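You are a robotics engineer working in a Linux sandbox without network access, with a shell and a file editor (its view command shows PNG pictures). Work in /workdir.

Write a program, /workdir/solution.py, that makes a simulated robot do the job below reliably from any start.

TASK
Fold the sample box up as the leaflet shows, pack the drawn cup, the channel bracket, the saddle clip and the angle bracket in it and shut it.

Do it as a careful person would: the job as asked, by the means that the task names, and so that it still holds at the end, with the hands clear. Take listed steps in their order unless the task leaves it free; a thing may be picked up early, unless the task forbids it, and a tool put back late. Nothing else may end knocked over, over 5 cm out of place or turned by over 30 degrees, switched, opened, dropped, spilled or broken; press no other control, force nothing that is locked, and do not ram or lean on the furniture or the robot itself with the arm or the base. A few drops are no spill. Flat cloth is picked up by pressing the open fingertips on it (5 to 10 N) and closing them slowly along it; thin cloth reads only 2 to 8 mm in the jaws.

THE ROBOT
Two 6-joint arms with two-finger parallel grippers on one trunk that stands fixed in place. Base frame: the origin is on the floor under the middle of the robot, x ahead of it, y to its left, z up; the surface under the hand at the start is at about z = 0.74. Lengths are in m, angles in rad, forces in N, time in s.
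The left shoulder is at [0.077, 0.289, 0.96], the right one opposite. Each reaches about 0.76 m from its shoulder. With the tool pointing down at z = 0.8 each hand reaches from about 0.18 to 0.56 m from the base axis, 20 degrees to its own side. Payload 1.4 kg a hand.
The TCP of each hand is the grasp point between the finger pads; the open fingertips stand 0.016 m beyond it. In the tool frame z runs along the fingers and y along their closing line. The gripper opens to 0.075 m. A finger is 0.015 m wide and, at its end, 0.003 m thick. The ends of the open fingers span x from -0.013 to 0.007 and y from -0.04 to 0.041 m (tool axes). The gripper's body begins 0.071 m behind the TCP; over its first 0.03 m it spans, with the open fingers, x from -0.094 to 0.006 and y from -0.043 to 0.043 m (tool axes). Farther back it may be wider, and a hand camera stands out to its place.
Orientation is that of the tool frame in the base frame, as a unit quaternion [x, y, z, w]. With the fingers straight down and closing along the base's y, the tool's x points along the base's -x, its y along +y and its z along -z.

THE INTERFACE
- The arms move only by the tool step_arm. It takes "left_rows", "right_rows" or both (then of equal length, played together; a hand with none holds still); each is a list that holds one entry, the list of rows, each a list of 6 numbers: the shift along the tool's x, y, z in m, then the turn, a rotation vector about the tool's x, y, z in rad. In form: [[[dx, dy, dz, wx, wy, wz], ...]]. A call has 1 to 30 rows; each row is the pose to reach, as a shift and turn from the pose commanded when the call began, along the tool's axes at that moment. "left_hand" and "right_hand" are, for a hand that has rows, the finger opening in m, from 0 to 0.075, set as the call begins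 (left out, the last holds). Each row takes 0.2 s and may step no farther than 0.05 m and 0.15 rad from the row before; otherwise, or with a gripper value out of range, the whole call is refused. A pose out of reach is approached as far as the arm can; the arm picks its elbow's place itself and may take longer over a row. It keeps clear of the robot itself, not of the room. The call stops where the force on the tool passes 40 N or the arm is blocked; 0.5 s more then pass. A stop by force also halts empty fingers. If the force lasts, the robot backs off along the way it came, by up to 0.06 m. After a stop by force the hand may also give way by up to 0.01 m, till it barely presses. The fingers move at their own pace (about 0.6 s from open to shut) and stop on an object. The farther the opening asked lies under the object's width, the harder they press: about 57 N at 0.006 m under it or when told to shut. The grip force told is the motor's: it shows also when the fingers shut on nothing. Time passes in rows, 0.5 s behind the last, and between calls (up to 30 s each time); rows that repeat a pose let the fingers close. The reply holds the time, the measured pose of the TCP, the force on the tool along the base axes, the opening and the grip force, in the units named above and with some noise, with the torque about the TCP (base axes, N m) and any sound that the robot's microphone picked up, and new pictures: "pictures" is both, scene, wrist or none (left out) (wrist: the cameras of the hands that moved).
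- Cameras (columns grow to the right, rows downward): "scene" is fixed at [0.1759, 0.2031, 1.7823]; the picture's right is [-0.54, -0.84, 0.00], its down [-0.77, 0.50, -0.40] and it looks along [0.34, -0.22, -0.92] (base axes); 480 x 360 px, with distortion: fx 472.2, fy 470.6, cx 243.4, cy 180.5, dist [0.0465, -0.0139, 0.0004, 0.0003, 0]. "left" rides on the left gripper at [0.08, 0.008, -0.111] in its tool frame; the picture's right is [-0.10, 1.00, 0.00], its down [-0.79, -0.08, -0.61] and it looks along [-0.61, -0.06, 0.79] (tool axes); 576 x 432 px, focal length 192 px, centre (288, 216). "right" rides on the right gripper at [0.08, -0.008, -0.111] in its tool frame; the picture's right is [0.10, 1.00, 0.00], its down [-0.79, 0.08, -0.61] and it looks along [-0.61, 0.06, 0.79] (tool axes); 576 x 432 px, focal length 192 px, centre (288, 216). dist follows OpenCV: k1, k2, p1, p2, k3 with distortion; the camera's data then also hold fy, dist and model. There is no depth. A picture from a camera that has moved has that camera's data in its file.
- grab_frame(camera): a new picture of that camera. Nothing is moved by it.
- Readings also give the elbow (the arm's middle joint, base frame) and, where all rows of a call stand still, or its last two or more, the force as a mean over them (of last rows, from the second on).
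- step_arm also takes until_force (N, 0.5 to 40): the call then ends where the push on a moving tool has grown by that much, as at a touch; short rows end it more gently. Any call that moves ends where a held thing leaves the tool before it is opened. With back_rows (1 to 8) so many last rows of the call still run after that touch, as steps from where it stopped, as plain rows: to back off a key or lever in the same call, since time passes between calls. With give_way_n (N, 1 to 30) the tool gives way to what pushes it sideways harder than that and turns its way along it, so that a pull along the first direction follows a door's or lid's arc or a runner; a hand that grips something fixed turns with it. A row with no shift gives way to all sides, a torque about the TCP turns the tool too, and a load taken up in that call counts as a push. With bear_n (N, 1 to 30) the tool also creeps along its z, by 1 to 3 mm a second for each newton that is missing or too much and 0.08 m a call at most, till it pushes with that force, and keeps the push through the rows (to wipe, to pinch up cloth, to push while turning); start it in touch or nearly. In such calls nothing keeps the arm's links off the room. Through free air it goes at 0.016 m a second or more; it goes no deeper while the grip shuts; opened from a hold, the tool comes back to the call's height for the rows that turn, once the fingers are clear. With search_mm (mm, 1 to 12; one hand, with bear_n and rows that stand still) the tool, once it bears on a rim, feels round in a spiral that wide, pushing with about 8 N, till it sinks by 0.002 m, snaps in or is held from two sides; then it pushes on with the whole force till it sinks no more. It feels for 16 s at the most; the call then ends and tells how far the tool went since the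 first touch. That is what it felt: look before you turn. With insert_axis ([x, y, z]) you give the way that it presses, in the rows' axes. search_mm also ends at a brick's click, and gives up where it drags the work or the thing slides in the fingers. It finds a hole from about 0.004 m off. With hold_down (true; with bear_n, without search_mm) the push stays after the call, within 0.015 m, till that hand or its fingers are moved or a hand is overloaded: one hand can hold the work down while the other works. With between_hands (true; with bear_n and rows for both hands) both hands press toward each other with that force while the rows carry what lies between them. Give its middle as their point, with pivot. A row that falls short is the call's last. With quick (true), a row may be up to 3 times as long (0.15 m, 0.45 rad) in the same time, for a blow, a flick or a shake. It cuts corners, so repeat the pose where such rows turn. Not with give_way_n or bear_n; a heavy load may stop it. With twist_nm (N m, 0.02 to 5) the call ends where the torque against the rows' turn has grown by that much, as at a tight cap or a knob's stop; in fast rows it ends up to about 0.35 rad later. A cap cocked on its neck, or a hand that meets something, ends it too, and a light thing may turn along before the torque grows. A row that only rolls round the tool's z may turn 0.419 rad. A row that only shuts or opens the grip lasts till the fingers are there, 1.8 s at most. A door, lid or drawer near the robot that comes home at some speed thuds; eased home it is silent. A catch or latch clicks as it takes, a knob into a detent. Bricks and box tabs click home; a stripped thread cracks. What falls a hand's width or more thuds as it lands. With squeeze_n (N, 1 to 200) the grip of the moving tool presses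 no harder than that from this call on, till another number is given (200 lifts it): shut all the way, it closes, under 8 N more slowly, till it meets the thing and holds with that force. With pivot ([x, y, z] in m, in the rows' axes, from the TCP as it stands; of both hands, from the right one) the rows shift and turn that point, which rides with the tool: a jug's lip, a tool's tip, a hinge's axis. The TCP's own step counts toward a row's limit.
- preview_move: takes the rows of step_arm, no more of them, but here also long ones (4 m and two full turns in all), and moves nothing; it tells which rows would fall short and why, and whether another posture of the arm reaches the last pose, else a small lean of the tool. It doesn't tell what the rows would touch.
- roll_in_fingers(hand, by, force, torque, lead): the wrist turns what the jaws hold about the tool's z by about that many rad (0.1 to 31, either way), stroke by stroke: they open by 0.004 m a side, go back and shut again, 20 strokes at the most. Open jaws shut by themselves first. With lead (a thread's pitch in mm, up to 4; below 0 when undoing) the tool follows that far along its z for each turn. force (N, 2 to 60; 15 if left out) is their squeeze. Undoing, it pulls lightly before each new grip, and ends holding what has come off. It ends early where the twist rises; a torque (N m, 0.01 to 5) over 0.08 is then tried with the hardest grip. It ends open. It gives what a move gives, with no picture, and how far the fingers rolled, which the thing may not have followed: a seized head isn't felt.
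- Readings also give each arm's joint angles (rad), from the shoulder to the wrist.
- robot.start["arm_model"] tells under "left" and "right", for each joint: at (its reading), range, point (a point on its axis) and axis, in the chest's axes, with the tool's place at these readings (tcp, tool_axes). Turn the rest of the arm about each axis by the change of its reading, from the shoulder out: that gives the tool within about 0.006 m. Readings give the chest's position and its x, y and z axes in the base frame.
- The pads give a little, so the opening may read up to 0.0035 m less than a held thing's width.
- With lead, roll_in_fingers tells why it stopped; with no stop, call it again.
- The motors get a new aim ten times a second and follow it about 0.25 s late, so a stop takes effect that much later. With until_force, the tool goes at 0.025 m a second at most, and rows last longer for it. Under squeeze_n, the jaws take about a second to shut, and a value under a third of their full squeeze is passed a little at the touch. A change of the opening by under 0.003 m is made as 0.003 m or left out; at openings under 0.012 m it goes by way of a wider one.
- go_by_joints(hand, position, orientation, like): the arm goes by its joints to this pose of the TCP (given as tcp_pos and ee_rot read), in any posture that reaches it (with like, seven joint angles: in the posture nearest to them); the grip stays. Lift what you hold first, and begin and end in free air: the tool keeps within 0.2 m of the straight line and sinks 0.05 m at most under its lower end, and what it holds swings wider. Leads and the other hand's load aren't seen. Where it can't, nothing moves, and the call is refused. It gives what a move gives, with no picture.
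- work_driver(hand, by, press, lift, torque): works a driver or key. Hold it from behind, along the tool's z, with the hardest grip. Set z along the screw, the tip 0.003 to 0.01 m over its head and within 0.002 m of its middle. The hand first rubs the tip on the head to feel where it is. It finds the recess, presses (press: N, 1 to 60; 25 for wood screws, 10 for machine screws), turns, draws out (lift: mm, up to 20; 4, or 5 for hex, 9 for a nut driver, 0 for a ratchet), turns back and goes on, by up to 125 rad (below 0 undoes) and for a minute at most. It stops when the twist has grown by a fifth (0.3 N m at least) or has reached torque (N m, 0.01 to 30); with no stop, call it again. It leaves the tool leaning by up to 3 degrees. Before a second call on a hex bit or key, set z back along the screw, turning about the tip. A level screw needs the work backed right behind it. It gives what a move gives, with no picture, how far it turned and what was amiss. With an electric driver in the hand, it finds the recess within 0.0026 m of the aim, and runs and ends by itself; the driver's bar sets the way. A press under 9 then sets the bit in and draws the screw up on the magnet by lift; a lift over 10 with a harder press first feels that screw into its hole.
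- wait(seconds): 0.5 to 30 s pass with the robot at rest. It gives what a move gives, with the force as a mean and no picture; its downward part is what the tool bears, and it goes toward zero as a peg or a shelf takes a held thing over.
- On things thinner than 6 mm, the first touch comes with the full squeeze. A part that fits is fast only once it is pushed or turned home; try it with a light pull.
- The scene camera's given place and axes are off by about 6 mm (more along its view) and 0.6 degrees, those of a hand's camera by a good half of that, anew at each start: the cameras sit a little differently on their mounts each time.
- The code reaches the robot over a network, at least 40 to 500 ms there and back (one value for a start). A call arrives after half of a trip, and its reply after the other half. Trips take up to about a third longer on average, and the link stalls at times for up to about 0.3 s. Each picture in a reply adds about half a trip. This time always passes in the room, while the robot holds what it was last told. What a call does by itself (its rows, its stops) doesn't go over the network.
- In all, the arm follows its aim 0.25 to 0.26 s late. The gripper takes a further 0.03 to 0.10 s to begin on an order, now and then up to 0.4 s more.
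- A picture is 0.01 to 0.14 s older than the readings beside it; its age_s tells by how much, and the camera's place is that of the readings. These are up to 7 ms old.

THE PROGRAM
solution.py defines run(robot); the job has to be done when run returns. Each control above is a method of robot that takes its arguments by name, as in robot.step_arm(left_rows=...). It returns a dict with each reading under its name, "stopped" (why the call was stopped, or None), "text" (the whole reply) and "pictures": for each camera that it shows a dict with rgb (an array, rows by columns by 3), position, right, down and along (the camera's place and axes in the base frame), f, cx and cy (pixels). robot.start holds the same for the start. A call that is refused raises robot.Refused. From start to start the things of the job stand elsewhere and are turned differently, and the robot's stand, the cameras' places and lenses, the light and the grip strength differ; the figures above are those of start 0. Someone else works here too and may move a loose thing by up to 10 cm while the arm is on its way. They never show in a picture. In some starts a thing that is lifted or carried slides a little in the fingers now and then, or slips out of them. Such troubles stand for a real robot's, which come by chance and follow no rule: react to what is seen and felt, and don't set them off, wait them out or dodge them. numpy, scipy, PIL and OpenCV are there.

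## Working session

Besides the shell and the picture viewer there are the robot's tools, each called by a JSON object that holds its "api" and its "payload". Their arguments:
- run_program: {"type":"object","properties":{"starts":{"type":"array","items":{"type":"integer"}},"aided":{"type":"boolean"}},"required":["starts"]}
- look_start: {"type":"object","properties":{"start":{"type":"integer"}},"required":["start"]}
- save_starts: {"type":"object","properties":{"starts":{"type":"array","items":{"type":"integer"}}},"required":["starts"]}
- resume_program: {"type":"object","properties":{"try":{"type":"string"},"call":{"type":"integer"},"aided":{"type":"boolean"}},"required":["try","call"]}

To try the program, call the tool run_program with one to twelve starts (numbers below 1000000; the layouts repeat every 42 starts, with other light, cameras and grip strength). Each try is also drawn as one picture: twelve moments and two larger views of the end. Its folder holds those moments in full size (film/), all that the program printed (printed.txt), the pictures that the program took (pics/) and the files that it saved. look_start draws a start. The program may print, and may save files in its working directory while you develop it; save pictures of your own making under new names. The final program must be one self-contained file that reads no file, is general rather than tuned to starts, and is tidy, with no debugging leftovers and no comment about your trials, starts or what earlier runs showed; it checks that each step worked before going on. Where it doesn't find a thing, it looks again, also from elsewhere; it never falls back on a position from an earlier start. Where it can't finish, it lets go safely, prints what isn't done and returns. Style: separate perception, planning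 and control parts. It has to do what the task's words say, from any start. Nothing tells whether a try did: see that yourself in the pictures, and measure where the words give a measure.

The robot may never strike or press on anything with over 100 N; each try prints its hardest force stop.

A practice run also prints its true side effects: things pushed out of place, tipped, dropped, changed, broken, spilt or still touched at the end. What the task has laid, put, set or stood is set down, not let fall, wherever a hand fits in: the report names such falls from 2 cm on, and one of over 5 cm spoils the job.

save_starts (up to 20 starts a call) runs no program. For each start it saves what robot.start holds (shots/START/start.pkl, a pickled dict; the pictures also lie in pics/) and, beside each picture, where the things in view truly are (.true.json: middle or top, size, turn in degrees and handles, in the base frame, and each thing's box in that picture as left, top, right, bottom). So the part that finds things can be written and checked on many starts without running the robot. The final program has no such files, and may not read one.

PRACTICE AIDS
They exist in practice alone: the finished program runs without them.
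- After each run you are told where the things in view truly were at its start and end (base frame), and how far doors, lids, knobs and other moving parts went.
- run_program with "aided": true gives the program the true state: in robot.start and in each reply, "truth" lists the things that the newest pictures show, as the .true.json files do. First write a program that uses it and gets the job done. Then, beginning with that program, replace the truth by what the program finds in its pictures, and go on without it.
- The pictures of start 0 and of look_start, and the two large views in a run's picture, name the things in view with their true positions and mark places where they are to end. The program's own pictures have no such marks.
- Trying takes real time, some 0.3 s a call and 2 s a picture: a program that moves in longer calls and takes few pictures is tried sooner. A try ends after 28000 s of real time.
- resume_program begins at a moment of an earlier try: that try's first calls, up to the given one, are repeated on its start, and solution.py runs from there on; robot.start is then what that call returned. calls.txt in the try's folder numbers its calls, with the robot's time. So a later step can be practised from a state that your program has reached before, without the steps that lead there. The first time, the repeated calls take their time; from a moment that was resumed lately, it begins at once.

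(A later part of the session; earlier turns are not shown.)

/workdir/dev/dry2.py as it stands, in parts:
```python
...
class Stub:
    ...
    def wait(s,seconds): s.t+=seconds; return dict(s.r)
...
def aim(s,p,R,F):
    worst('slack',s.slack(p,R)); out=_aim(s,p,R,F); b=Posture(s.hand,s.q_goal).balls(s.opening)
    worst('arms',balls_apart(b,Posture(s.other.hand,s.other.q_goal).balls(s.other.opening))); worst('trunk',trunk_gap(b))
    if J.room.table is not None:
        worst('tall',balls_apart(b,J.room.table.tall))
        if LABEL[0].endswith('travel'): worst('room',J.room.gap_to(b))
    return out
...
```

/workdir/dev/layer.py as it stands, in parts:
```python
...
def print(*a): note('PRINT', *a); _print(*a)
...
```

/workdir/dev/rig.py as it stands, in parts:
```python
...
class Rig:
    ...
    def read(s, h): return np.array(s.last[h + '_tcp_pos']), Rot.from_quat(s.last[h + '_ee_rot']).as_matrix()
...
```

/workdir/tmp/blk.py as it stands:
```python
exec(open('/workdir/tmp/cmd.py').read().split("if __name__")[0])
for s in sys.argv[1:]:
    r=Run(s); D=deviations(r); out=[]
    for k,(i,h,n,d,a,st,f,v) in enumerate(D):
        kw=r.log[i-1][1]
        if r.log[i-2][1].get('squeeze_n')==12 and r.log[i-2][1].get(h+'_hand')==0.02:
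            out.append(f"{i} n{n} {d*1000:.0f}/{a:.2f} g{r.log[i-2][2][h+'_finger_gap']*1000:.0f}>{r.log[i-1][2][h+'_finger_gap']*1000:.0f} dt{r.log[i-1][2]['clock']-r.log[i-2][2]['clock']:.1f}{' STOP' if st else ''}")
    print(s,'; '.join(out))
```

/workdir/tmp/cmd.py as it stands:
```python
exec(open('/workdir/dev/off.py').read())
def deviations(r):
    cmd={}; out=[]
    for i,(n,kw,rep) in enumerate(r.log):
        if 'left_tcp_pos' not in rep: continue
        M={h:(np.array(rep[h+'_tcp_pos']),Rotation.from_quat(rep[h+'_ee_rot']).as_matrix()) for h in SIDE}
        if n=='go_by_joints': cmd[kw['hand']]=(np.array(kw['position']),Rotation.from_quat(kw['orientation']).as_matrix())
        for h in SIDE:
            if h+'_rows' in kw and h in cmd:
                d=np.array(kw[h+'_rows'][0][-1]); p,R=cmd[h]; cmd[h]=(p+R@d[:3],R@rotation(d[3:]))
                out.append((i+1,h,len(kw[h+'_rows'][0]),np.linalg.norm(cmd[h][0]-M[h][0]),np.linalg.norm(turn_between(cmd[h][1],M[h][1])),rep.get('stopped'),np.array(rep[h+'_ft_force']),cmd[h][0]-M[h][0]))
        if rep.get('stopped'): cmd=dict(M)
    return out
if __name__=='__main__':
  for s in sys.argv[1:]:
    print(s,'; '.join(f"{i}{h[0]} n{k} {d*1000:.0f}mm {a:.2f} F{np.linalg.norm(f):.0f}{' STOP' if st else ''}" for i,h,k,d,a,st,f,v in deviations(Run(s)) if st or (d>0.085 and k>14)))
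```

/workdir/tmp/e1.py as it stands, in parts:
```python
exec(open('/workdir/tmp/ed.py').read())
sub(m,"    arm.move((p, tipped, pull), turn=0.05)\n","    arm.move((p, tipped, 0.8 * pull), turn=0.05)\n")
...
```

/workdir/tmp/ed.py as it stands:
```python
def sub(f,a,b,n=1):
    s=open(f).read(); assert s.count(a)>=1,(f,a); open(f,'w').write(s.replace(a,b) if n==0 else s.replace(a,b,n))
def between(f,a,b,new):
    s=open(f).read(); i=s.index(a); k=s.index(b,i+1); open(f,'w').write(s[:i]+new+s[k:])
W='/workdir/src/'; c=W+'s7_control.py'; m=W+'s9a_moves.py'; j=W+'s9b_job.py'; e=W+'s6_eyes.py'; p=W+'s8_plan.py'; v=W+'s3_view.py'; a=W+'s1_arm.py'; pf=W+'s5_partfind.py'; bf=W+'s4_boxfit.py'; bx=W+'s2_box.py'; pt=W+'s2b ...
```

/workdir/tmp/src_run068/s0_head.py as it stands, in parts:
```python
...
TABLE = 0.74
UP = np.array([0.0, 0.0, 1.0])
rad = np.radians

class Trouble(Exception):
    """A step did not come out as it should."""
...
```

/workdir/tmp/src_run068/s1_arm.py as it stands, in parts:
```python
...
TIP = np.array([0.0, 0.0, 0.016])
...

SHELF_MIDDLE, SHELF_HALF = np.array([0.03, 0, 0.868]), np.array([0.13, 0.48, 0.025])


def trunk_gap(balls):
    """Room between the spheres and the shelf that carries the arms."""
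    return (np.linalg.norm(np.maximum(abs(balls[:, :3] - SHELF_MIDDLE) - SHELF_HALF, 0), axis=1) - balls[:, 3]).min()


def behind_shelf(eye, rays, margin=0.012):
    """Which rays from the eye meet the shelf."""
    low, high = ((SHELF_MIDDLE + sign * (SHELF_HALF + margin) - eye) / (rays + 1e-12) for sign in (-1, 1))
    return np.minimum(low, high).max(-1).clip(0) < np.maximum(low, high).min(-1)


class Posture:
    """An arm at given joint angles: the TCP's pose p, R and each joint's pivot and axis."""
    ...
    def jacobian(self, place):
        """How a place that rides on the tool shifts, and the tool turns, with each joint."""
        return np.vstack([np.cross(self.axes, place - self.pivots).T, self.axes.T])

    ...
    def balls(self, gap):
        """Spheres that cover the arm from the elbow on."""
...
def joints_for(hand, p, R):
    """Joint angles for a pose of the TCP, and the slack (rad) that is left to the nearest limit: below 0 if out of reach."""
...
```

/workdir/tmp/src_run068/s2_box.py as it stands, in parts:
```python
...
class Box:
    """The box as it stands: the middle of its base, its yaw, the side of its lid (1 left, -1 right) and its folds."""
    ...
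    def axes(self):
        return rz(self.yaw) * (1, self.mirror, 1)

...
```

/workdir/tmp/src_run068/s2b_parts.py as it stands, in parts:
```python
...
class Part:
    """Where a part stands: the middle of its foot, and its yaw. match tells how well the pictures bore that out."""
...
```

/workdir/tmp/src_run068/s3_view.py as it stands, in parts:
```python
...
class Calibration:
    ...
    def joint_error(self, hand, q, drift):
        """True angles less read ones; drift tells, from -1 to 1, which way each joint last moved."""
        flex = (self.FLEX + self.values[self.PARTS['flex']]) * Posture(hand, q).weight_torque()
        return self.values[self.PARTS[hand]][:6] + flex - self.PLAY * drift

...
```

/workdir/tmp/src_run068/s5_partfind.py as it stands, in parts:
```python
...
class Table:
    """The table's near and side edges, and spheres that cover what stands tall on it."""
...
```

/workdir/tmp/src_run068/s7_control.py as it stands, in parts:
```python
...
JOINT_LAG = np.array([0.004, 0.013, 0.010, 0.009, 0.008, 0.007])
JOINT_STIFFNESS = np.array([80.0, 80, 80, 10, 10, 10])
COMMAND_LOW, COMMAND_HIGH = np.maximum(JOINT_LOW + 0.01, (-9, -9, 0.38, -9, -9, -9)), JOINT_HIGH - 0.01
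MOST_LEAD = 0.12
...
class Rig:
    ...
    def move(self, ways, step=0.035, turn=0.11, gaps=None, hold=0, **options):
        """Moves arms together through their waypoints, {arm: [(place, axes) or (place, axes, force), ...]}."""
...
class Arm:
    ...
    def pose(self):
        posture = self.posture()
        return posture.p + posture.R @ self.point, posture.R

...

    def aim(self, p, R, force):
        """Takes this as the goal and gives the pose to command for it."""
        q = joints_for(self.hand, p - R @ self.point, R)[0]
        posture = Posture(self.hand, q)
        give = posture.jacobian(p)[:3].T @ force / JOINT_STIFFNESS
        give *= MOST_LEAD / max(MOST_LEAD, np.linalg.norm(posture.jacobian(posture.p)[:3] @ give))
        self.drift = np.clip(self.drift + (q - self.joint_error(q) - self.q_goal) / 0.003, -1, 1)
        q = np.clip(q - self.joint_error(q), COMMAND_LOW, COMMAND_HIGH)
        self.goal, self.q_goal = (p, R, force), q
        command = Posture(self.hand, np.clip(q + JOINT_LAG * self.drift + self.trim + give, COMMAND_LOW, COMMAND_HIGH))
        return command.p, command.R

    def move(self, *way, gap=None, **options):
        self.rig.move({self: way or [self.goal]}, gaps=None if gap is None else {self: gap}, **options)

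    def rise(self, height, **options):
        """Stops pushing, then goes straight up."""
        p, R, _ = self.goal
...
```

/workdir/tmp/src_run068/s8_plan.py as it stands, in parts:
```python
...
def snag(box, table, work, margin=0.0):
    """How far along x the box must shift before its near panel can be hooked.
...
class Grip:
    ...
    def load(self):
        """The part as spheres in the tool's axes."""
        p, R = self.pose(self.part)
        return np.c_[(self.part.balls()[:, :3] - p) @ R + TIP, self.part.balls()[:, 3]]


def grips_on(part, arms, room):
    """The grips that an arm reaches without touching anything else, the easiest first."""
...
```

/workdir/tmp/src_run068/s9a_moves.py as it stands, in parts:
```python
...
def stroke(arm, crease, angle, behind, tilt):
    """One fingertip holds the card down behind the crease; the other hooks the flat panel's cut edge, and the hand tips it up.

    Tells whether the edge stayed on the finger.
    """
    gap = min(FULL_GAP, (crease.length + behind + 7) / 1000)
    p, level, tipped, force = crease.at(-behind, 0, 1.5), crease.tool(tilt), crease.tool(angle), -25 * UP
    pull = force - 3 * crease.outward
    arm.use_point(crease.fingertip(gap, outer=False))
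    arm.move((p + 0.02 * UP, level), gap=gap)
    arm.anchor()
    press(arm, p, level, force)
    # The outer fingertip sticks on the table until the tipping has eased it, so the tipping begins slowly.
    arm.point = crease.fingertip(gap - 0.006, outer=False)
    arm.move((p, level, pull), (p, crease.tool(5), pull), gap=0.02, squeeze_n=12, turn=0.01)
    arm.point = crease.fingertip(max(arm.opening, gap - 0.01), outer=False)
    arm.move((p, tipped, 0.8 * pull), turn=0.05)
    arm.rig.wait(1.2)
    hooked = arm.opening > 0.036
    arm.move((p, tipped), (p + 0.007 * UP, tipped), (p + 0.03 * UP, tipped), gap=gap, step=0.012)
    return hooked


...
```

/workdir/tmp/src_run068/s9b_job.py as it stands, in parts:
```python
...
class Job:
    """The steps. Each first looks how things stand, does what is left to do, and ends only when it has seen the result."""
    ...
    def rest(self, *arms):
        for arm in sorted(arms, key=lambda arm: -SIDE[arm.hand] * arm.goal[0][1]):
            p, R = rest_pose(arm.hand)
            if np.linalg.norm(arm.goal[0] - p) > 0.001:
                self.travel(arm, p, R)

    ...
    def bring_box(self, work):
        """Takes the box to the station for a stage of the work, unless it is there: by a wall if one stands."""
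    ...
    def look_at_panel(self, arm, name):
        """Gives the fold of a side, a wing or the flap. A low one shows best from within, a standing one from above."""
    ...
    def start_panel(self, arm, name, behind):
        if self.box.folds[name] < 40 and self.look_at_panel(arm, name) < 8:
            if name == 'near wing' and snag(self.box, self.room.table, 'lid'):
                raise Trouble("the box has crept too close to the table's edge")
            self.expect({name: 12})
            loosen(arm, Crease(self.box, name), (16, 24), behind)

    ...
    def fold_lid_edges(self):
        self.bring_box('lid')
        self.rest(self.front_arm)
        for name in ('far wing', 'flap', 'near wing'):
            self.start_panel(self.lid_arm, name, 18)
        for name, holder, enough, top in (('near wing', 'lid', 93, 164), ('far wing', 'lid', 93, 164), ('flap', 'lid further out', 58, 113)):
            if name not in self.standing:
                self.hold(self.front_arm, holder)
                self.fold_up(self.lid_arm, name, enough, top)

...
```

```bash
cd /workdir; python3 tmp/blk.py $(ls runs | grep -E '^06[46]_start' | head -24) | cut -c1-420
```

```text
064_start11 132 n12 107/0.32 g66>62 dt3.0; 138 n15 126/0.41 g62>41 dt4.1 STOP; 202 n12 39/0.04 g65>62 dt3.0; 212 n15 56/0.15 g61>47 dt3.6; 295 n14 57/0.11 g64>59 dt3.4; 304 n18 73/0.20 g63>51 dt4.2; 434 n12 97/0.29 g59>22 dt3.2; 441 n12 109/0.33 g52>48 dt3.0; 450 n15 108/0.34 g57>38 dt3.7; 461 n12 54/0.07 g60>54 dt3.0; 470 n15 67/0.15 g57>50 dt3.6; 482 n12 41/0.05 g57>55 dt3.0; 491 n15 56/0.14 g58>50 dt3.6
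064_start13 188 n12 105/0.31 g66>64 dt3.2; 194 n15 123/0.40 g66>42 dt4.3 STOP; 257 n12 38/0.03 g64>62 dt3.2; 267 n15 52/0.12 g64>60 dt3.8; 350 n14 55/0.11 g64>61 dt3.6; 359 n18 72/0.21 g64>52 dt4.6; 498 n12 108/0.32 g60>58 dt3.2; 507 n15 120/0.38 g60>34 dt4.3 STOP; 531 n12 53/0.06 g59>58 dt3.1; 537 n15 65/0.13 g58>54 dt3.8; 549 n12 39/0.04 g58>57 dt3.4; 558 n15 52/0.12 g56>52 dt3.8
064_start16 196 n12 105/0.31 g64>62 dt3.3; 202 n15 107/0.33 g63>59 dt3.9; 248 n12 38/0.03 g65>63 dt3.3; 258 n15 55/0.13 g63>47 dt3.9; 344 n14 56/0.11 g60>59 dt3.7; 353 n18 70/0.20 g63>51 dt4.5; 490 n12 107/0.31 g59>58 dt3.3; 499 n15 121/0.39 g60>36 dt4.4 STOP; 535 n12 55/0.06 g58>57 dt3.3; 544 n15 67/0.13 g58>54 dt3.9; 556 n12 39/0.04 g58>56 dt3.3; 565 n15 54/0.12 g58>53 dt3.9
064_start18 185 n12 105/0.30 g65>62 dt3.4; 191 n15 123/0.40 g62>44 dt4.4 STOP; 254 n12 39/0.04 g62>60 dt3.2; 264 n15 53/0.11 g65>60 dt3.9; 379 n14 58/0.11 g62>59 dt3.7; 385 n18 75/0.21 g62>51 dt4.4; 522 n12 104/0.30 g63>60 dt3.3; 531 n15 121/0.39 g59>36 dt4.3 STOP; 552 n12 57/0.06 g59>57 dt3.4; 561 n15 67/0.13 g60>55 dt3.9; 573 n12 42/0.04 g58>55 dt3.4; 579 n15 56/0.13 g56>52 dt4.0
064_start2 190 n12 107/0.31 g63>62 dt3.1; 199 n15 126/0.41 g63>44 dt4.3 STOP; 263 n12 37/0.04 g64>61 dt3.1; 273 n15 53/0.13 g62>55 dt3.7; 384 n14 53/0.12 g64>60 dt3.5; 392 n18 71/0.20 g63>50 dt4.3; 574 n12 108/0.32 g59>56 dt3.1; 580 n15 122/0.39 g58>34 dt4.3 STOP; 604 n12 55/0.06 g59>56 dt3.1; 610 n15 68/0.14 g58>52 dt3.7; 622 n12 41/0.05 g56>52 dt3.1; 630 n15 54/0.12 g60>54 dt3.8
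064_start21 139 n12 107/0.32 g62>60 dt3.4; 145 n15 126/0.41 g63>44 dt4.5 STOP; 232 n12 37/0.04 g65>63 dt3.3; 242 n15 53/0.13 g64>60 dt4.0; 335 n14 54/0.09 g66>64 dt3.8; 344 n18 70/0.20 g66>50 dt4.6; 482 n12 107/0.33 g60>58 dt3.4; 491 n15 116/0.38 g60>34 dt4.5 STOP; 515 n12 51/0.07 g60>59 dt3.4; 523 n15 64/0.14 g61>55 dt4.0; 533 n12 36/0.03 g52>50 dt3.4; 543 n15 45/0.07 g41>39 dt4.0
064_start23 295 n12 109/0.31 g65>63 dt2.9; 301 n15 129/0.42 g63>44 dt4.1 STOP; 389 n12 39/0.04 g63>61 dt3.0; 398 n15 53/0.12 g65>61 dt3.6; 485 n14 55/0.10 g64>62 dt3.4; 494 n18 70/0.18 g64>55 dt4.2; 644 n12 106/0.31 g58>56 dt3.0; 650 n15 115/0.37 g60>34 dt4.1 STOP; 672 n12 56/0.07 g57>56 dt2.9; 681 n15 67/0.13 g59>55 dt3.6; 691 n12 41/0.05 g60>58 dt3.0; 699 n15 55/0.14 g61>56 dt3.6
064_start26 197 n12 104/0.31 g61>60 dt3.1; 203 n15 117/0.38 g61>44 dt4.3 STOP; 317 n12 43/0.05 g63>62 dt3.1; 324 n15 60/0.14 g64>60 dt3.7; 412 n14 63/0.09 g65>64 dt3.5; 418 n18 78/0.19 g63>50 dt4.4; 563 n12 106/0.31 g59>57 dt3.1; 569 n15 106/0.33 g60>38 dt3.7; 578 n12 61/0.06 g58>57 dt3.2; 587 n15 71/0.12 g59>55 dt3.8; 599 n12 45/0.03 g58>57 dt3.1; 608 n15 58/0.12 g57>51 dt3.7
064_start31 173 n12 106/0.31 g62>61 dt3.3; 179 n15 106/0.32 g62>59 dt3.9; 223 n12 38/0.04 g65>64 dt3.3; 232 n15 52/0.13 g66>62 dt3.9; 316 n14 56/0.11 g62>60 dt3.7; 322 n18 72/0.19 g61>53 dt4.5; 467 n12 105/0.31 g60>58 dt3.3; 476 n15 108/0.33 g59>53 dt3.9; 488 n12 57/0.06 g60>58 dt3.3; 496 n15 68/0.12 g60>56 dt3.8; 506 n12 44/0.05 g59>57 dt3.3; 512 n15 58/0.13 g59>54 dt3.9
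064_start4 181 n12 105/0.30 g61>60 dt3.0; 187 n15 108/0.31 g62>59 dt3.7; 235 n12 39/0.03 g67>65 dt3.0; 245 n15 52/0.10 g67>62 dt3.7; 360 n14 56/0.11 g60>58 dt3.5; 369 n18 72/0.20 g61>50 dt4.2; 506 n12 102/0.29 g63>61 dt3.0; 512 n15 113/0.38 g62>36 dt4.1 STOP; 536 n12 58/0.06 g62>60 dt3.0; 545 n15 70/0.13 g60>55 dt3.7; 556 n12 44/0.05 g57>55 dt3.0; 564 n15 59/0.14 g58>54 dt3.6
064_start41 181 n12 106/0.31 g63>61 dt3.0; 187 n15 125/0.40 g62>43 dt4.2 STOP; 255 n12 38/0.03 g63>62 dt3.1; 264 n15 54/0.14 g63>53 dt3.7; 363 n14 55/0.11 g62>58 dt3.4; 372 n18 71/0.20 g62>50 dt4.3; 546 n12 109/0.33 g60>56 dt3.0; 552 n15 118/0.39 g61>36 dt4.1 STOP; 593 n12 54/0.06 g60>57 dt3.1; 600 n15 64/0.12 g62>57 dt3.7; 612 n12 41/0.04 g57>55 dt3.0; 621 n15 53/0.12 g58>53 dt3.7
064_start7 183 n12 105/0.30 g63>62 dt3.0; 191 n15 126/0.41 g61>44 dt4.1 STOP; 255 n12 39/0.04 g66>65 dt3.0; 265 n15 56/0.13 g64>60 dt3.6; 379 n14 56/0.11 g61>60 dt3.4; 388 n18 72/0.20 g62>51 dt4.1; 535 n12 107/0.32 g59>56 dt3.0; 541 n15 119/0.39 g60>34 dt4.1 STOP; 563 n12 56/0.06 g60>58 dt3.0; 569 n15 68/0.13 g59>54 dt3.6; 579 n12 43/0.06 g58>56 dt3.0; 588 n15 56/0.14 g59>54 dt3.6
066_start10 153 n4 104/0.31 g64>62 dt2.0; 163 n7 123/0.40 g62>41 dt3.1 STOP; 251 n4 36/0.04 g65>63 dt2.0; 262 n7 56/0.15 g62>46 dt3.0; 358 n6 54/0.11 g64>61 dt2.4; 367 n10 72/0.20 g63>52 dt2.8; 505 n4 95/0.28 g54>24 dt2.2; 515 n4 111/0.34 g52>50 dt2.0; 522 n7 110/0.35 g58>48 dt2.2; 535 n4 55/0.06 g57>56 dt2.0; 542 n7 68/0.15 g58>51 dt2.7; 553 n4 42/0.06 g58>55 dt2.0; 563 n7 56/0.14 g59>55 dt2.1
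066_start12 197 n4 107/0.31 g63>62 dt1.4; 204 n7 108/0.33 g62>56 dt2.1; 277 n4 37/0.03 g63>61 dt1.5; 286 n7 52/0.11 g64>58 dt2.0; 372 n6 57/0.11 g63>60 dt2.3; 379 n10 84/0.22 g62>50 dt2.7 STOP; 407 n6 56/0.11 g63>61 dt1.9; 417 n10 74/0.21 g61>50 dt2.8; 565 n4 106/0.31 g58>56 dt1.4; 572 n7 108/0.34 g57>47 dt2.1; 585 n4 53/0.07 g58>56 dt2.0; 592 n7 65/0.14 g58>54 dt2.6; 605 n4 40/0.06 g59>58 dt1.9; 615 n7 53/0.14 g60>5
066_start14 200 n4 108/0.31 g64>62 dt2.3; 207 n7 125/0.40 g63>45 dt3.2 STOP; 299 n4 38/0.05 g58>47 dt2.5; 309 n7 52/0.13 g58>51 dt2.3; 412 n6 52/0.10 g65>63 dt2.2; 421 n10 69/0.20 g65>51 dt3.5; 577 n4 104/0.33 g56>54 dt2.3; 584 n7 118/0.38 g58>43 dt2.9 STOP; 605 n4 55/0.07 g58>57 dt2.2; 612 n7 68/0.15 g58>52 dt2.9; 625 n4 39/0.03 g58>56 dt2.2; 636 n7 55/0.12 g56>50 dt2.3
066_start15 121 n4 106/0.32 g64>63 dt1.6; 131 n7 106/0.33 g65>61 dt2.8; 200 n4 40/0.03 g64>64 dt1.6; 211 n7 56/0.13 g62>59 dt2.3; 300 n6 57/0.10 g65>63 dt2.6; 307 n10 73/0.20 g64>50 dt3.5; 444 n4 105/0.31 g60>58 dt2.1; 454 n7 106/0.33 g59>46 dt2.6; 467 n4 52/0.07 g58>57 dt2.2; 474 n7 65/0.15 g59>54 dt2.8; 487 n4 38/0.05 g60>58 dt2.1; 494 n7 53/0.13 g58>54 dt2.8
066_start17 158 n4 108/0.31 g63>62 dt1.3; 168 n7 106/0.31 g65>60 dt2.0; 214 n4 37/0.04 g64>63 dt1.4; 225 n7 53/0.12 g64>60 dt2.5; 338 n6 54/0.11 g64>62 dt1.8; 348 n10 71/0.21 g64>51 dt3.3; 494 n4 103/0.31 g60>58 dt1.9; 504 n7 115/0.37 g59>46 dt2.5 STOP; 528 n4 61/0.05 g61>60 dt1.9; 538 n7 71/0.13 g62>55 dt2.6; 551 n4 45/0.05 g56>54 dt1.9; 561 n7 61/0.13 g55>52 dt2.0
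066_start19 149 n4 104/0.31 g64>63 dt1.7; 156 n7 105/0.31 g63>58 dt2.7; 201 n4 40/0.04 g67>64 dt2.1; 212 n7 58/0.14 g64>58 dt2.7; 301 n6 60/0.11 g64>60 dt2.6; 310 n10 77/0.21 g63>51 dt3.5; 442 n4 109/0.32 g57>54 dt2.1; 452 n7 107/0.33 g59>52 dt2.3; 465 n4 54/0.06 g59>55 dt2.1; 473 n7 67/0.13 g56>49 dt2.9; 484 n4 41/0.06 g60>57 dt2.2; 494 n7 55/0.13 g60>55 dt2.2
066_start20 201 n4 106/0.32 g65>63 dt1.9; 209 n7 107/0.35 g64>55 dt2.3; 255 n4 38/0.02 g63>62 dt1.4; 266 n7 55/0.12 g61>57 dt2.5; 380 n6 58/0.12 g61>60 dt1.8; 390 n10 75/0.22 g62>50 dt3.1; 531 n4 110/0.33 g58>55 dt1.9; 538 n7 122/0.39 g59>34 dt3.4 STOP; 562 n4 55/0.06 g59>57 dt1.9; 572 n7 67/0.14 g58>52 dt2.5; 585 n4 42/0.04 g60>58 dt1.9; 595 n7 54/0.13 g60>54 dt2.5
066_start22 157 n4 104/0.31 g65>63 dt1.9; 164 n7 108/0.34 g63>55 dt1.9; 235 n4 39/0.03 g61>59 dt1.9; 246 n7 57/0.14 g55>47 dt2.2; 350 n6 56/0.11 g64>61 dt2.3; 360 n10 79/0.19 g66>52 dt2.7 STOP; 387 n6 55/0.10 g64>60 dt2.3; 397 n10 72/0.19 g64>51 dt2.6
066_start24 149 n4 107/0.32 g60>56 dt2.1; 158 n7 123/0.40 g59>44 dt3.6 STOP; 275 n4 43/0.05 g65>62 dt2.0; 282 n7 61/0.14 g61>58 dt2.2; 370 n6 66/0.10 g63>60 dt2.0; 377 n10 78/0.16 g63>53 dt2.7; 529 n4 104/0.31 g57>44 dt2.2; 539 n4 106/0.32 g52>49 dt2.1; 549 n7 106/0.33 g57>48 dt2.2; 562 n4 60/0.05 g60>58 dt2.1; 569 n7 71/0.14 g60>54 dt2.6; 582 n4 2/0.01 g20>20 dt1.6; 592 n4 2/0.01 g20>20 dt1.5; 602 n4 3/0.01 g20>20 d
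066_start25 176 n4 104/0.31 g65>63 dt2.0; 183 n7 109/0.34 g62>54 dt2.2; 253 n4 38/0.02 g65>63 dt2.0; 262 n7 55/0.13 g63>58 dt2.1; 347 n6 57/0.11 g61>59 dt2.3; 354 n10 72/0.19 g63>52 dt2.8; 812 n4 106/0.32 g60>58 dt2.0; 822 n7 106/0.33 g62>52 dt2.2; 835 n4 54/0.06 g62>60 dt2.0; 845 n7 67/0.13 g59>55 dt2.5; 858 n4 40/0.04 g58>57 dt2.0; 869 n7 55/0.13 g55>51 dt2.0
066_start27 170 n4 105/0.32 g63>57 dt2.0; 179 n7 107/0.33 g63>54 dt2.1; 223 n4 41/0.04 g63>59 dt2.0; 234 n7 57/0.13 g64>57 dt2.0; 397 n6 57/0.11 g64>61 dt2.4; 404 n10 76/0.22 g62>50 dt3.2; 537 n4 102/0.30 g59>39 dt2.0; 544 n4 127/0.41 g54>36 dt3.0 STOP; 562 n4 110/0.34 g56>45 dt2.1; 569 n7 118/0.36 g50>36 dt2.7 STOP; 590 n4 54/0.06 g60>58 dt2.0; 600 n7 66/0.13 g59>51 dt2.2; 612 n4 41/0.05 g60>56 dt2.1; 619 n7 56/0.15
066_start37 173 n4 105/0.30 g66>62 dt2.1; 180 n7 107/0.32 g63>56 dt2.2; 254 n4 42/0.03 g67>65 dt2.1; 264 n7 57/0.13 g64>58 dt2.6; 353 n6 60/0.10 g63>60 dt2.5; 363 n10 75/0.19 g62>50 dt3.3; 514 n4 106/0.31 g61>58 dt2.1; 521 n7 118/0.39 g59>35 dt3.3 STOP; 545 n4 55/0.07 g55>54 dt1.5; 555 n7 66/0.13 g59>55 dt2.7; 568 n4 40/0.04 g58>55 dt1.6; 578 n7 55/0.14 g56>50 dt2.7
```

```bash
cd /workdir; grep -h "PRINT" runs/06[468]_start*/notes.txt | sed 's/.*PRINT //' | sort | uniq -c | sort -rn; grep -n -B1 -A2 "^\[379 " runs/066_start12/notes.txt | cut -c1-220;  grep -n -B1 -A2 "^\[360 " runs/066_start22/notes.txt | cut -c1-220; grep -h "stopped in\|stopped" runs/06[468]_start*/notes.txt | sed 's/.*> //; s/[0-9.]\+/#/g' | sort | uniq -c | sort -rn
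```

```text
     32 The box is folded, packed and shut.
      7 Trying to fold the wings and the flap: the box has crept too close to the table's edge
      7 Trying to fold the wings and the flap: stopped in row 7 (left hand): the arm was blocked (hand on something outside); the commanded pose is now the measured one
      7 Trying to fold the wings and the flap: stopped in row 15 (left hand): the arm was blocked (hand on something outside); the commanded pose is now the measured one
      5 Trying to fold up the sides: stopped in row 15 (right hand): the arm was blocked; the commanded pose is now the measured one
      4 Trying to fold the wings and the flap: stopped in row 7 (right hand): the arm was blocked (hand on something outside); the commanded pose is now the measured one
      3 Trying to raise the back wall: the box does not come to its place
      3 Trying to fold up the sides: stopped in row 7 (right hand): the arm was blocked; the commanded pose is now the measured one
      3 Trying to fold up the sides: stopped in row 7 (left hand): the arm was blocked; the commanded pose is now the measured one
      3 Trying to fold up the sides: stopped in row 15 (left hand): the arm was blocked; the commanded pose is now the measured one
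      2 Trying to turn in the front ears: stopped in row 3 (left hand): the force on the tool passed its limit at 40 N (the readings are from after the stop); the commanded pose is now the measured one
      2 Trying to turn in the front ears: stopped in row 2 (left hand): the force on the tool passed its limit at 40 N (the readings are from after the stop); the commanded pose is now the measured one
      2 Trying to roll and lock the front wall: the inner wall does not go down
      2 Trying to roll and lock the front wall: stopped in row 10 (left hand): the force on the tool passed its limit at 40 N (the readings are from after the stop); the commanded pose is now the measured one
      2 Trying to fold the wings and the flap: the finger slips off the edge of the card
      2 Trying to fold the wings and the flap: the box does not look as it should
      2 Trying to fold the wings and the flap: stopped in row 15 (right hand): the arm was blocked (hand on something outside); the commanded pose is now the measured one
      1 Trying to raise the back wall: the lid does not come up
      1 Trying to raise the back wall: the back wall does not stay raised
      1 Trying to make room: the channel bracket does not stay in its place
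      1 Trying to make room: the angle bracket is not to be found
      1 Trying to fold up the sides: the finger slips off the edge of the card
      1 Trying to fold up the sides: stopped in row 7 (right hand): the arm was blocked (hand on something outside); the commanded pose is now the measured one
      1 Trying to fold up the sides: stopped in row 7 (left hand): the arm was blocked (hand on something outside); the commanded pose is now the measured one
      1 Trying to fold up the sides: stopped in row 5 (left hand): the force on the tool passed its limit at 40 N (the readings are from after the stop); the commanded pose is now the measured one
      1 Trying to fold up the sides: stopped in row 4 (left hand): the arm was blocked; the commanded pose is now the measured one
      1 Trying to fold up the sides: stopped in row 15 (right hand): the arm was blocked (hand on something outside); the commanded pose is now the measured one
      1 Trying to fold the wings and the flap: the box does not come to its place
      1 Trying to fold the wings and the flap: stopped in row 4 (left hand): the arm was blocked (hand on something outside); the commanded pose is now the measured one
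62-[374 t636] stroke 31 18 -3
63:[379 t648]    > stopped in row 10 (left hand): the force on the tool passed its limit at 40 N (the readings are from after the stop); the commanded pose is now the measured one
64:[379 t648] PRINT Trying to roll and lock the front wall: stopped in row 10 (left hand): the force on the tool passed its limit at 40 N (the readings are from after the stop); the commanded pose is now the measured one
65:[379 t648] let_go
66-[390 t669] look r18 q0.79:103 at 375,55,-1 err 1,5,-1 w1 nfe=96(89)
67-[399 t681] look l30 q0.92:112 at 373,52,-1 err -1,3,-0 w1 fr=1(0) ri=1(0) in=2(4) nfe=96(88)
56-[352 t582] stroke 31 18 -3
57:[360 t597]    > stopped in row 10 (left hand): the force on the tool passed its limit at 40 N (the readings are from after the stop); the commanded pose is now the measured one
58:[360 t597] PRINT Trying to roll and lock the front wall: stopped in row 10 (left hand): the force on the tool passed its limit at 40 N (the readings are from after the stop); the commanded pose is now the measured one
59:[360 t597] let_go
60-[371 t618] look r14 q0.86:106 at 385,56,-1 err 1,4,-0 w2 ffe=95(88)
61-[379 t628] look l34 q0.91:116 at 386,53,-1 err 3,1,0 w1 fr=2(0) ri=2(4) in=3(0) ffe=95(88)
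     16 stopped in row # (left hand): the arm was blocked (hand on something outside); the commanded pose is now the measured one
     15 [# t#] PRINT Trying to fold the wings and the flap: stopped in row # (left hand): the arm was blocked (hand on something outside); the commanded pose is now the measured one
      8 stopped in row # (right hand): the arm was blocked; the commanded pose is now the measured one
      8 stopped in row # (right hand): the arm was blocked (hand on something outside); the commanded pose is now the measured one
      8 [# t#] PRINT Trying to fold up the sides: stopped in row # (right hand): the arm was blocked; the commanded pose is now the measured one
      7 stopped in row # (left hand): the force on the tool passed its limit at # N (the readings are from after the stop); the commanded pose is now the measured one
      7 stopped in row # (left hand): the arm was blocked; the commanded pose is now the measured one
      7 [# t#] PRINT Trying to fold up the sides: stopped in row # (left hand): the arm was blocked; the commanded pose is now the measured one
      6 [# t#] PRINT Trying to fold the wings and the flap: stopped in row # (right hand): the arm was blocked (hand on something outside); the commanded pose is now the measured one
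      4 [# t#] PRINT Trying to turn in the front ears: stopped in row # (left hand): the force on the tool passed its limit at # N (the readings are from after the stop); the commanded pose is now the measured one
      2 stopped in row # (right hand): the held thing left the tool; the commanded pose is now the measured one
      2 stopped in row # (left hand): the held thing left the tool; the commanded pose is now the measured one
      2 [# t#] PRINT Trying to roll and lock the front wall: stopped in row # (left hand): the force on the tool passed its limit at # N (the readings are from after the stop); the commanded pose is now the measured one
      2 [# t#] PRINT Trying to fold up the sides: stopped in row # (right hand): the arm was blocked (hand on something outside); the commanded pose is now the measured one
      1 [# t#] PRINT Trying to fold up the sides: stopped in row # (left hand): the force on the tool passed its limit at # N (the readings are from after the stop); the commanded pose is now the measured one
      1 [# t#] PRINT Trying to fold up the sides: stopped in row # (left hand): the arm was blocked (hand on something outside); the commanded pose is now the measured one
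      1 False
```

```bash
cd /workdir; python3 - <<'P'
exec(open('/workdir/tmp/ed.py').read())
between(a,'SHELF_MIDDLE, SHELF_HALF =','def behind_shelf','''SHELF_MIDDLE, SHELF_HALF = np.array([0.03, 0, 0.868]), np.array([0.13, 0.48, 0.025])
COLUMN_MIDDLE, COLUMN_HALF = np.array([0.03, 0, 0.6]), np.array([0.13, 0.2, 0.25])


def trunk_gap(balls):
    """Room between the spheres and the trunk: a column under the shelf that carries the arms."""
    return min((np.linalg.norm(np.maximum(abs(balls[:, :3] - middle) - half, 0), axis=1) - balls[:, 3]).min()
               for middle, half in ((SHELF_MIDDLE, SHELF_HALF), (COLUMN_MIDDLE, COLUMN_HALF)))


''')
between(c,'    def aim(self, p, R, force):','    def move(self, *way','''    def aim(self, p, R, force):
        """Takes this as the goal and gives the pose to command for it."""
        wanted = joints_for(self.hand, p - R @ self.point, R)[0]
        posture, q = Posture(self.hand, wanted), wanted - self.joint_error(wanted)
        self.drift = np.clip(self.drift + (q - self.q_goal) / 0.003, -1, 1)
        q = np.clip(wanted - self.joint_error(wanted), COMMAND_LOW, COMMAND_HIGH)
        self.goal, self.q_goal = (p, R, force), q
        # A firm push down close to the trunk would need a command inside it, unless the push slants away from it.
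        for slant in np.linspace(0, 0.3, 13):
            give = posture.jacobian(p)[:3].T @ (force - slant * force[2] * AHEAD) / JOINT_STIFFNESS
            give *= MOST_LEAD / max(MOST_LEAD, np.linalg.norm(posture.jacobian(posture.p)[:3] @ give))
            command = Posture(self.hand, np.clip(q + JOINT_LAG * self.drift + self.trim + give, COMMAND_LOW, COMMAND_HIGH))
            if force[2] > -5 or trunk_gap(command.balls(self.opening)) > 0.005:
                break
        return command.p, command.R

''')
sub(c,'''        posture, q = Posture(self.hand, wanted), wanted - self.joint_error(wanted)
        self.drift = np.clip(self.drift + (q - self.q_goal) / 0.003, -1, 1)
''','''        posture = Posture(self.hand, wanted)
        self.drift = np.clip(self.drift + (wanted - self.joint_error(wanted) - self.q_goal) / 0.003, -1, 1)
''')
sub(h,"UP = np.array([0.0, 0.0, 1.0])\n","AHEAD, UP = np.array([1.0, 0.0, 0.0]), np.array([0.0, 0.0, 1.0])\n")
sub(m,'''    arm.move((p, tipped, 0.8 * pull), turn=0.05)
    arm.rig.wait(1.2)
    hooked = arm.opening > 0.036
''','''    # An arm that ends a call far behind its command counts as blocked, so the call ends with less force.
    arm.move(*[(p, tipped, pull)] * 6, (p, tipped, 0.55 * pull), turn=0.05)
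    hooked = arm.opening > 0.03
''')
sub(j,'''            if name == 'near wing' and snag(self.box, self.room.table, 'lid'):
                raise Trouble("the box has crept too close to the table's edge")
''','')
sub(j,'''        for name in ('far wing', 'flap', 'near wing'):
            self.start_panel(self.lid_arm, name, 18)
''','''        for name in ('far wing', 'flap'):
            self.start_panel(self.lid_arm, name, 18)
        # Those strokes make the box creep, which may bring the near wing's edge to where the table ends.
        if self.look_at_panel(self.lid_arm, 'near wing') < 8 and snag(self.box, self.room.table, 'lid'):
            self.bring_box('lid')
            self.rest(self.front_arm)
        self.start_panel(self.lid_arm, 'near wing', 18)
''')
P
cat dev/dry2.py | head -60; grep -n "AHEAD\|ahead" src/*.py | head -20
```

```text
"""dry run of the job with perfect kinematics and scripted card"""
import glob,pickle,sys,time,traceback
for f in sorted(glob.glob('/workdir/src/s*.py')): exec(open(f).read())
np.set_printoptions(precision=2,suppress=True,linewidth=190)
L=pickle.load(open('/workdir/tmp/layouts.pkl','rb'))
Calibration.FLEX*=0; Calibration.PLAY*=0; JOINT_LAG*=0; JOINT_STIFFNESS*=1e4
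class Stub:
    class Refused(Exception): pass
    def __init__(s,st): s.start=dict(st,pictures={}); s.r=dict(s.start,stopped=None,text=""); s.t=0; s.calls=0; s.looks=0; s.width=0
    def step_arm(s,**k):
        s.calls+=1
        for h in SIDE:
            if h+'_rows' in k:
                d=np.array(k[h+'_rows'][0][-1]); p=np.array(s.r[h+'_tcp_pos']); R=Rotation.from_quat(s.r[h+'_ee_rot']).as_matrix(); p,R=p+R@d[:3],R@rotation(d[3:]); n=len(k[h+'_rows'][0])
                s.r[h+'_tcp_pos'],s.r[h+'_ee_rot'],s.r[h+'_joint angles']=p,Rotation.from_matrix(R).as_quat(),np.insert(joints_for(h,p,R)[0],2,0)
            if h+'_hand' in k: s.r[h+'_finger_gap']=max(k[h+'_hand'],s.width) if k[h+'_hand']!=0.02 or k.get('squeeze_n')!=12 else s.r[h+'_finger_gap']-0.007
        s.t+=0.2*n+0.7; return dict(s.r)
    def wait(s,seconds): s.t+=seconds; return dict(s.r)
    def go_by_joints(s,**k): return dict(s.r)
LABEL=['']; WORST={}
def worst(key,v):
    k=(LABEL[0],key); WORST[k]=min(WORST.get(k,9),v)
_aim=Arm.aim
def aim(s,p,R,F):
    worst('slack',s.slack(p,R)); out=_aim(s,p,R,F); b=Posture(s.hand,s.q_goal).balls(s.opening)
    worst('arms',balls_apart(b,Posture(s.other.hand,s.other.q_goal).balls(s.other.opening))); worst('trunk',trunk_gap(b))
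    if J.room.table is not None:
        worst('tall',balls_apart(b,J.room.table.tall))
        if LABEL[0].endswith('travel'): worst('room',J.room.gap_to(b))
    return out
Arm.aim=aim
def setf(**k): J.room.box=J.box.changed(folds={n.replace('_',' '):v for n,v in k.items()})
CUR=['']
def script(name,after=None,obj=None):
    f=getattr(obj,name) if obj else globals()[name]
    def g(*a,**k):
        old=LABEL[0]; LABEL[0]=STEP[0]+':'+CUR[0]+':'+name; r=f(*a,**k); LABEL[0]=old
        if after: after(*a)
        return r
    setattr(obj,name,g) if obj else globals().__setitem__(name,g)
STEP=['']
_fu=Job.fold_up
def fu(s,arm,name,*a): CUR[0]=name; _fu(s,arm,name,*a); CUR[0]=''
Job.fold_up=fu
script('stroke')
script('push_over',lambda *a:setf(**{CUR[0]:{'flap':69}.get(CUR[0],100 if 'wing' in CUR[0] else 88)}))
script('turn_ear',lambda a,b,n,t:setf(**{n:88}))
script('begin',lambda *a:setf(front=15,rim=8,inner=8),FrontLift); script('crease_rim',lambda *a:setf(front=52,rim=40,inner=8),FrontLift)
script('roll_over',lambda *a:setf(front=89,rim=76,inner=103)); script('press_rim',lambda *a:setattr(J.rig,'clicks',9))
script('ease_back',lambda *a:setf(back=45,lid=10))
for n in ('drag','slide','lift_by_wing','pinch_wall','sweep','straddle','tuck_in','set_down'): script(n)
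script('travel',None,Job); script('hold',None,Job)
_take=take
def take(g): J.rig.robot.width=g.width; CARR.append(f"{g.part.name[:3]}{g.arm.hand[0]}{np.degrees(np.arccos(-g.axes[2,2])):.0f}"); r=_take(g); J.rig.robot.width=0; return r
script('take')
def look(s,arm,*a): s.rig.robot.looks+=1; return 1
Job.look=look; Rig.steady=lambda s:0; Eyes.view=lambda s,c:setattr(s.rig.robot,'looks',s.rig.robot.looks+1); Job.note_parts=lambda s,v,near=None:set(s.room.parts)
def dry(s,only=None,verbose=False):
    global J,CARR
    l=L[s]; WORST.clear(); CARR=[]; J=Job(Stub(l['start'])); t0=time.time()
src/s0_head.py:20:AHEAD, UP = np.array([1.0, 0.0, 0.0]), np.array([0.0, 0.0, 1.0])
src/s5_partfind.py:38:        ahead = (GRID[..., 0] < 0.55) & (abs(GRID[..., 1]) < 0.5)
src/s5_partfind.py:39:        borders = {yaw: best_border(GRID[ahead] @ heading(yaw), evidence[ahead]) for yaw in rad(np.arange(-25, 25, 0.5))}
src/s7_control.py:159:            give = posture.jacobian(p)[:3].T @ (force - slant * force[2] * AHEAD) / JOINT_STIFFNESS
src/s8_plan.py:127:    back, ahead = -0.004 - margin - inset, 0.021 + margin - inset
src/s8_plan.py:128:    return min(back, ahead, key=abs) if back < 0 < ahead else max(0.0, margin - overhang - inset)
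src/s9a_moves.py:205:            ahead = np.cross(np.cross(crease.outward, UP), out)
src/s9a_moves.py:207:            arm.move((self.tip(*folds), self.R, onward * ahead - inward * out), step=0.006)
src/s9a_moves.py:208:            more = (arm.lack(ahead)[0] * (i > 0), 0) if low else arm.lack(ahead, -out)
```

```bash
cd /workdir; sed -n 60,100p dev/dry2.py; time python3 dev/dry2.py 10 22 21 11 15 2>&1 | cut -c1-330
```

```text
    l=L[s]; WORST.clear(); CARR=[]; J=Job(Stub(l['start'])); t0=time.time()
    def survey():
        J.rest(*sorted(J.arms,key=lambda arm:-SIDE[arm.hand]*arm.goal[0][1])); J.room.box=Box(*l['box']); t=Table.__new__(Table); t.__dict__=l['table']; J.room.table=t
        J.room.parts={n:Part(n,[*c[:2],TABLE],rad(y)) for n,(c,y) in l['parts'].items()}
    J.survey=survey
    for title,step in J.steps()[:only]:
        STEP[0]=title.split()[-1]
        try: step()
        except Trouble as e: print('  TROUBLE',title,e); break
    r=J.rig.robot; print(s,f"edge {J.room.table.limits[0]:.2f} t{r.t:.0f} calls {r.calls} looks {r.looks} cpu {time.time()-t0:.0f}",*CARR)
    lim=dict(slack=0.0,arms=0.04,trunk=0.01,tall=0.01,room=0.0)
    bad=[f"{k[0]} {k[1]} {v:.3f}" for k,v in WORST.items() if v<lim[k[1]]]
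    if bad: print('    ','; '.join(bad))
if __name__=='__main__':
    only=int(sys.argv[1])
    for s in (map(int,sys.argv[2:]) if sys.argv[2:] else range(42)): dry(s,only)
22 edge 0.24 t1128 calls 539 looks 73 cpu 28 angl0 sadl0 drar0 char0 sadl0 angl0
     wall::travel room -0.003; flap::travel room -0.003; wall::lift_by_wing arms 0.011; lid::tuck_in arms 0.024
21 edge 0.15 t1090 calls 521 looks 69 cpu 34 char0 drar0 drar0 char0 sadl14 angl0
     parts::travel trunk 0.009; wall::travel room -0.003; flap::travel room -0.003; flap::stroke tall 0.007; wall::lift_by_wing arms 0.014; parts::take trunk -0.003; lid::tuck_in arms 0.024
11 edge 0.16 t1095 calls 522 looks 68 cpu 28 sadl14 char0 drar0 char0 sadl0 angl0
     wall::travel room -0.003; flap::travel room -0.003; wall::lift_by_wing arms 0.011; lid::tuck_in arms 0.024
15 edge 0.20 t1069 calls 511 looks 67 cpu 26 drar14 drar0 char0 sadl0 angl0
     room::take trunk 0.008; wall::travel room -0.003; flap::travel room -0.003; wall::lift_by_wing arms 0.011; lid::tuck_in arms 0.024
real	1m57.107s
user	1m56.011s
sys	0m1.241s
```

```bash
cd /workdir; awk -F'[][ ]' '$2>=858 && $2<=915' runs/064_start21/notes.txt | cut -c1-200; grep survey runs/064_start21/notes.txt; python3 - <<'P'
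import pickle,numpy as np
L=pickle.load(open('/workdir/tmp/layouts.pkl','rb'))
for s in range(42):
    for n,(c,y) in L[s]['parts'].items():
        if c[0]<0.245: print(s,n,np.round(c[:2],3),round(y),end=' | ')
P
```

```text
[864 t1820] parts l38 cha 0.56 348,-47 (3mm -2d) dra 0.48 415,-45 (6mm -2d) sad 0.83 419,15 (3mm -0d)
[866 t1830]    > left hand out of reach, approached as far as the arm can: row 6 (row 6: the arm would meet the robot's body; short by 0.011 m and 0.0 rad)
[866 t1830] REFUSED go_by_joints it found no way there; nothing moved
[868 t1831] parts l39 ang 0.91 210,452 (3mm -1d)
[868 t1831] take l ang w32 tilt0
[869 t1834]    > left hand out of reach, approached as far as the arm can: row 1 (row 1: the arm would meet the robot's body; short by 0.009 m and 0.035 rad)
[870 t1836]    > left hand out of reach, approached as far as the arm can: row 1 (row 1: the arm would meet the robot's body; short by 0.038 m and 0.035 rad)
[871 t1837]    > left hand out of reach, approached as far as the arm can: row 1 (row 1: the arm would meet the robot's body; short by 0.036 m and 0.035 rad)
[872 t1838]    > left hand out of reach, approached as far as the arm can: row 1 (row 1: the arm would meet the robot's body; short by 0.031 m and 0.035 rad)
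[874 t1841]    > left hand out of reach, approached as far as the arm can: row 1 (row 1: the arm would meet the robot's body; short by 0.007 m and 0.0 rad)
[875 t1842]    > left hand out of reach, approached as far as the arm can: row 1 (row 1: the arm would meet the robot's body; short by 0.017 m and 0.105 rad)
[879 t1850]    took False 67.9
[880 t1852] REFUSED go_by_joints it found no way there; nothing moved
[882 t1854] parts l40 ang 0.88 209,451 (2mm 1d)
[883 t1858]    > left hand out of reach, approached as far as the arm can: row 4 (row 4: joint 4 at its end (1 is at the shoulder); short by 0.018 m and 0.017 rad)
[883 t1858] REFUSED go_by_joints it found no way there; nothing moved
[885 t1860] parts l41 ang 0.85 206,450 (1mm 1d)
[886 t1864]    > left hand out of reach, approached as far as the arm can: row 1 (row 1: joint 4 at its end (1 is at the shoulder); short by 0.038 m and 0.017 rad)
[887 t1866]    > left hand out of reach, approached as far as the arm can: row 5 (row 5: joint 4 at its end (1 is at the shoulder); short by 0.009 m and 0.052 rad)
[888 t1867] take l ang w2 tilt0
[892 t1872]    > left hand out of reach, approached as far as the arm can: row 1 (row 1: the arm would meet the robot's body; short by 0.004 m and 0.017 rad)
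[896 t1879]    took True 1.4
[902 t1893] look l42 q0.83:137 at 383,-22,2 err -2,-1,-1 w0 ri=85(92) in=95(87) nw=100(91)
[903 t1896] set_down l ang w2 tilt0
[913 t1909] parts l43 sad 0.72 419,14 (4mm -2d) ang 0.88 354,4 (3mm -0d)
[913 t1909] === 9 shut the lid
[68 t138] survey mirror 1 at 318,-14,12 edge 0.156 leaflet 0.532 cha 0.86 299,-270 (3mm 0d) sad 0.83 290,416 (2mm 1d) dra 0.70 387,-316 (4mm -1d) ang 0.64 210,452 (4mm -2d)
11 saddle clip [0.239 0.316] -31 | 21 angle bracket [0.195 0.457] 139 | 27 channel bracket [ 0.242 -0.244] 36 | 
```

```bash
cd /workdir; cat > tmp/g21.py <<'P'
import sys
sys.argv=['x']
exec(open('/workdir/dev/dry2.py').read().split("if __name__")[0])
l=L[21]; J=Job(Stub(l['start'])); J.rest(*J.arms); J.room.box=Box((0.383,-0.022),0,1,{'near side':90,'far side':90,'front':90,'rim':85,'inner':95,'back':43,'lid':7,'near wing':100,'far wing':100,'flap':66,'near front ear':90,'far front ear':90,'near back ear':90,'far back ear':90}); t=Table.__new__(Table); t.__dict__=l['table']; J.room.table=t
arm=J.rig.arms['left']
for name,xy,yaws in (('angle bracket',(0.21,0.452),(139,)),('angle bracket',(0.2,0.452),(139,100,50,0,-60,-120)),('channel bracket',(0.21,0.3),(0,30,60,90,120,150)),('saddle clip',(0.21,0.3),(0,30,60,90,120,150)),('drawn cup',(0.21,0.3),(0,))):
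  for yaw in yaws:
    part=Part(name,[*xy,TABLE],rad(yaw)); J.room.parts={name:part}; out=[]
    for g in itertools.islice(grips_on(part,[arm],J.room),200):
        tg=[trunk_gap(Posture('left',joints_for('left',p-R@TIP,R)[0]).balls(g.gap)) for p,R in (g.pose(g.part,h) for h in (0,0.035,0.07))]
        out.append((np.round(np.array(tg)*1000).astype(int).tolist(),round(g.width*1000),round(np.degrees(np.arccos(-g.axes[2,2]))),round(g.effort,2)))
    print(name,xy,yaw,len(out),out[:2],'best',max(out,key=lambda o:min(o[0][:2])) if out else None)
P
python3 tmp/g21.py
```

```text
angle bracket (0.21, 0.452) 139 59 [([14, 28, 28], 2, 14, np.float64(0.06)), ([16, 4, 4], 32, 12, np.float64(0.1))] best ([14, 28, 28], 2, 14, np.float64(0.06))
angle bracket (0.2, 0.452) 139 20 [([12, 2, 2], 32, 0, np.float64(0.05)), ([8, 1, 1], 2, 0, np.float64(0.13))] best ([13, 4, 4], 2, 14, np.float64(0.19))
angle bracket (0.2, 0.452) 100 3 [([4, -10, -10], 32, 14, np.float64(0.01)), ([3, -12, -12], 32, 0, np.float64(0.05))] best ([4, -10, -10], 32, 14, np.float64(0.01))
angle bracket (0.2, 0.452) 50 0 [] best None
angle bracket (0.2, 0.452) 0 0 [] best None
angle bracket (0.2, 0.452) -60 4 [([5, -9, -9], 32, 14, np.float64(-0.02)), ([0, -12, -12], 32, 0, np.float64(0.05))] best ([3, -1, -1], 32, 14, np.float64(0.11))
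angle bracket (0.2, 0.452) -120 27 [([15, 15, 15], 2, 0, np.float64(-0.01)), ([17, 11, 11], 2, 14, np.float64(0.19))] best ([16, 16, 22], 2, 53, np.float64(0.86))
channel bracket (0.21, 0.3) 0 12 [([12, -4, -4], 30, 14, np.float64(0.05)), ([4, -6, -6], 30, 0, np.float64(-0.11))] best ([12, -4, -4], 30, 14, np.float64(0.05))
channel bracket (0.21, 0.3) 30 6 [([10, 14, 14], 46, 14, np.float64(0.24)), ([3, -8, -8], 30, 0, np.float64(-0.01))] best ([10, 14, 14], 46, 14, np.float64(0.24))
channel bracket (0.21, 0.3) 60 15 [([18, -2, -2], 46, 14, np.float64(0.11)), ([10, -6, -6], 46, 0, np.float64(0.05))] best ([5, 11, 11], 46, 14, np.float64(-0.03))
channel bracket (0.21, 0.3) 90 14 [([12, -9, -9], 46, 14, np.float64(0.11)), ([12, -9, -9], 46, 14, np.float64(0.17))] best ([12, -9, -9], 46, 14, np.float64(0.11))
channel bracket (0.21, 0.3) 120 11 [([10, -6, -6], 46, 0, np.float64(0.11)), ([10, -10, -10], 46, 0, np.float64(0.26))] best ([10, -6, -6], 46, 0, np.float64(0.11))
channel bracket (0.21, 0.3) 150 7 [([12, -4, -4], 30, 14, np.float64(0.05)), ([3, -8, -8], 30, 0, np.float64(-0.01))] best ([12, -4, -4], 30, 14, np.float64(0.05))
saddle clip (0.21, 0.3) 0 14 [([12, -2, -2], 24, 14, np.float64(0.05)), ([4, -3, -3], 24, 0, np.float64(-0.11))] best ([12, -2, -2], 24, 14, np.float64(0.05))
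saddle clip (0.21, 0.3) 30 4 [([3, -6, -6], 24, 0, np.float64(-0.01)), ([4, -15, -15], 24, 0, np.float64(0.15))] best ([3, -6, -6], 24, 0, np.float64(-0.01))
saddle clip (0.21, 0.3) 60 6 [([12, -2, -2], 24, 14, np.float64(0.11)), ([3, -6, -6], 24, 0, np.float64(0.05))] best ([12, -2, -2], 24, 14, np.float64(0.11))
saddle clip (0.21, 0.3) 90 14 [([12, -2, -2], 24, 14, np.float64(0.11)), ([4, -3, -3], 24, 0, np.float64(-0.05))] best ([12, -2, -2], 24, 14, np.float64(0.11))
saddle clip (0.21, 0.3) 120 4 [([3, -6, -6], 24, 0, np.float64(0.05)), ([4, -15, -15], 24, 0, np.float64(0.21))] best ([3, -6, -6], 24, 0, np.float64(0.05))
saddle clip (0.21, 0.3) 150 6 [([12, -2, -2], 24, 14, np.float64(0.05)), ([3, -6, -6], 24, 0, np.float64(-0.01))] best ([12, -2, -2], 24, 14, np.float64(0.05))
drawn cup (0.21, 0.3) 0 7 [([12, -4, -4], 40, 14, np.float64(-0.08)), ([3, -8, -8], 40, 0, np.float64(-0.14))] best ([12, -4, -4], 40, 14, np.float64(-0.08))
```

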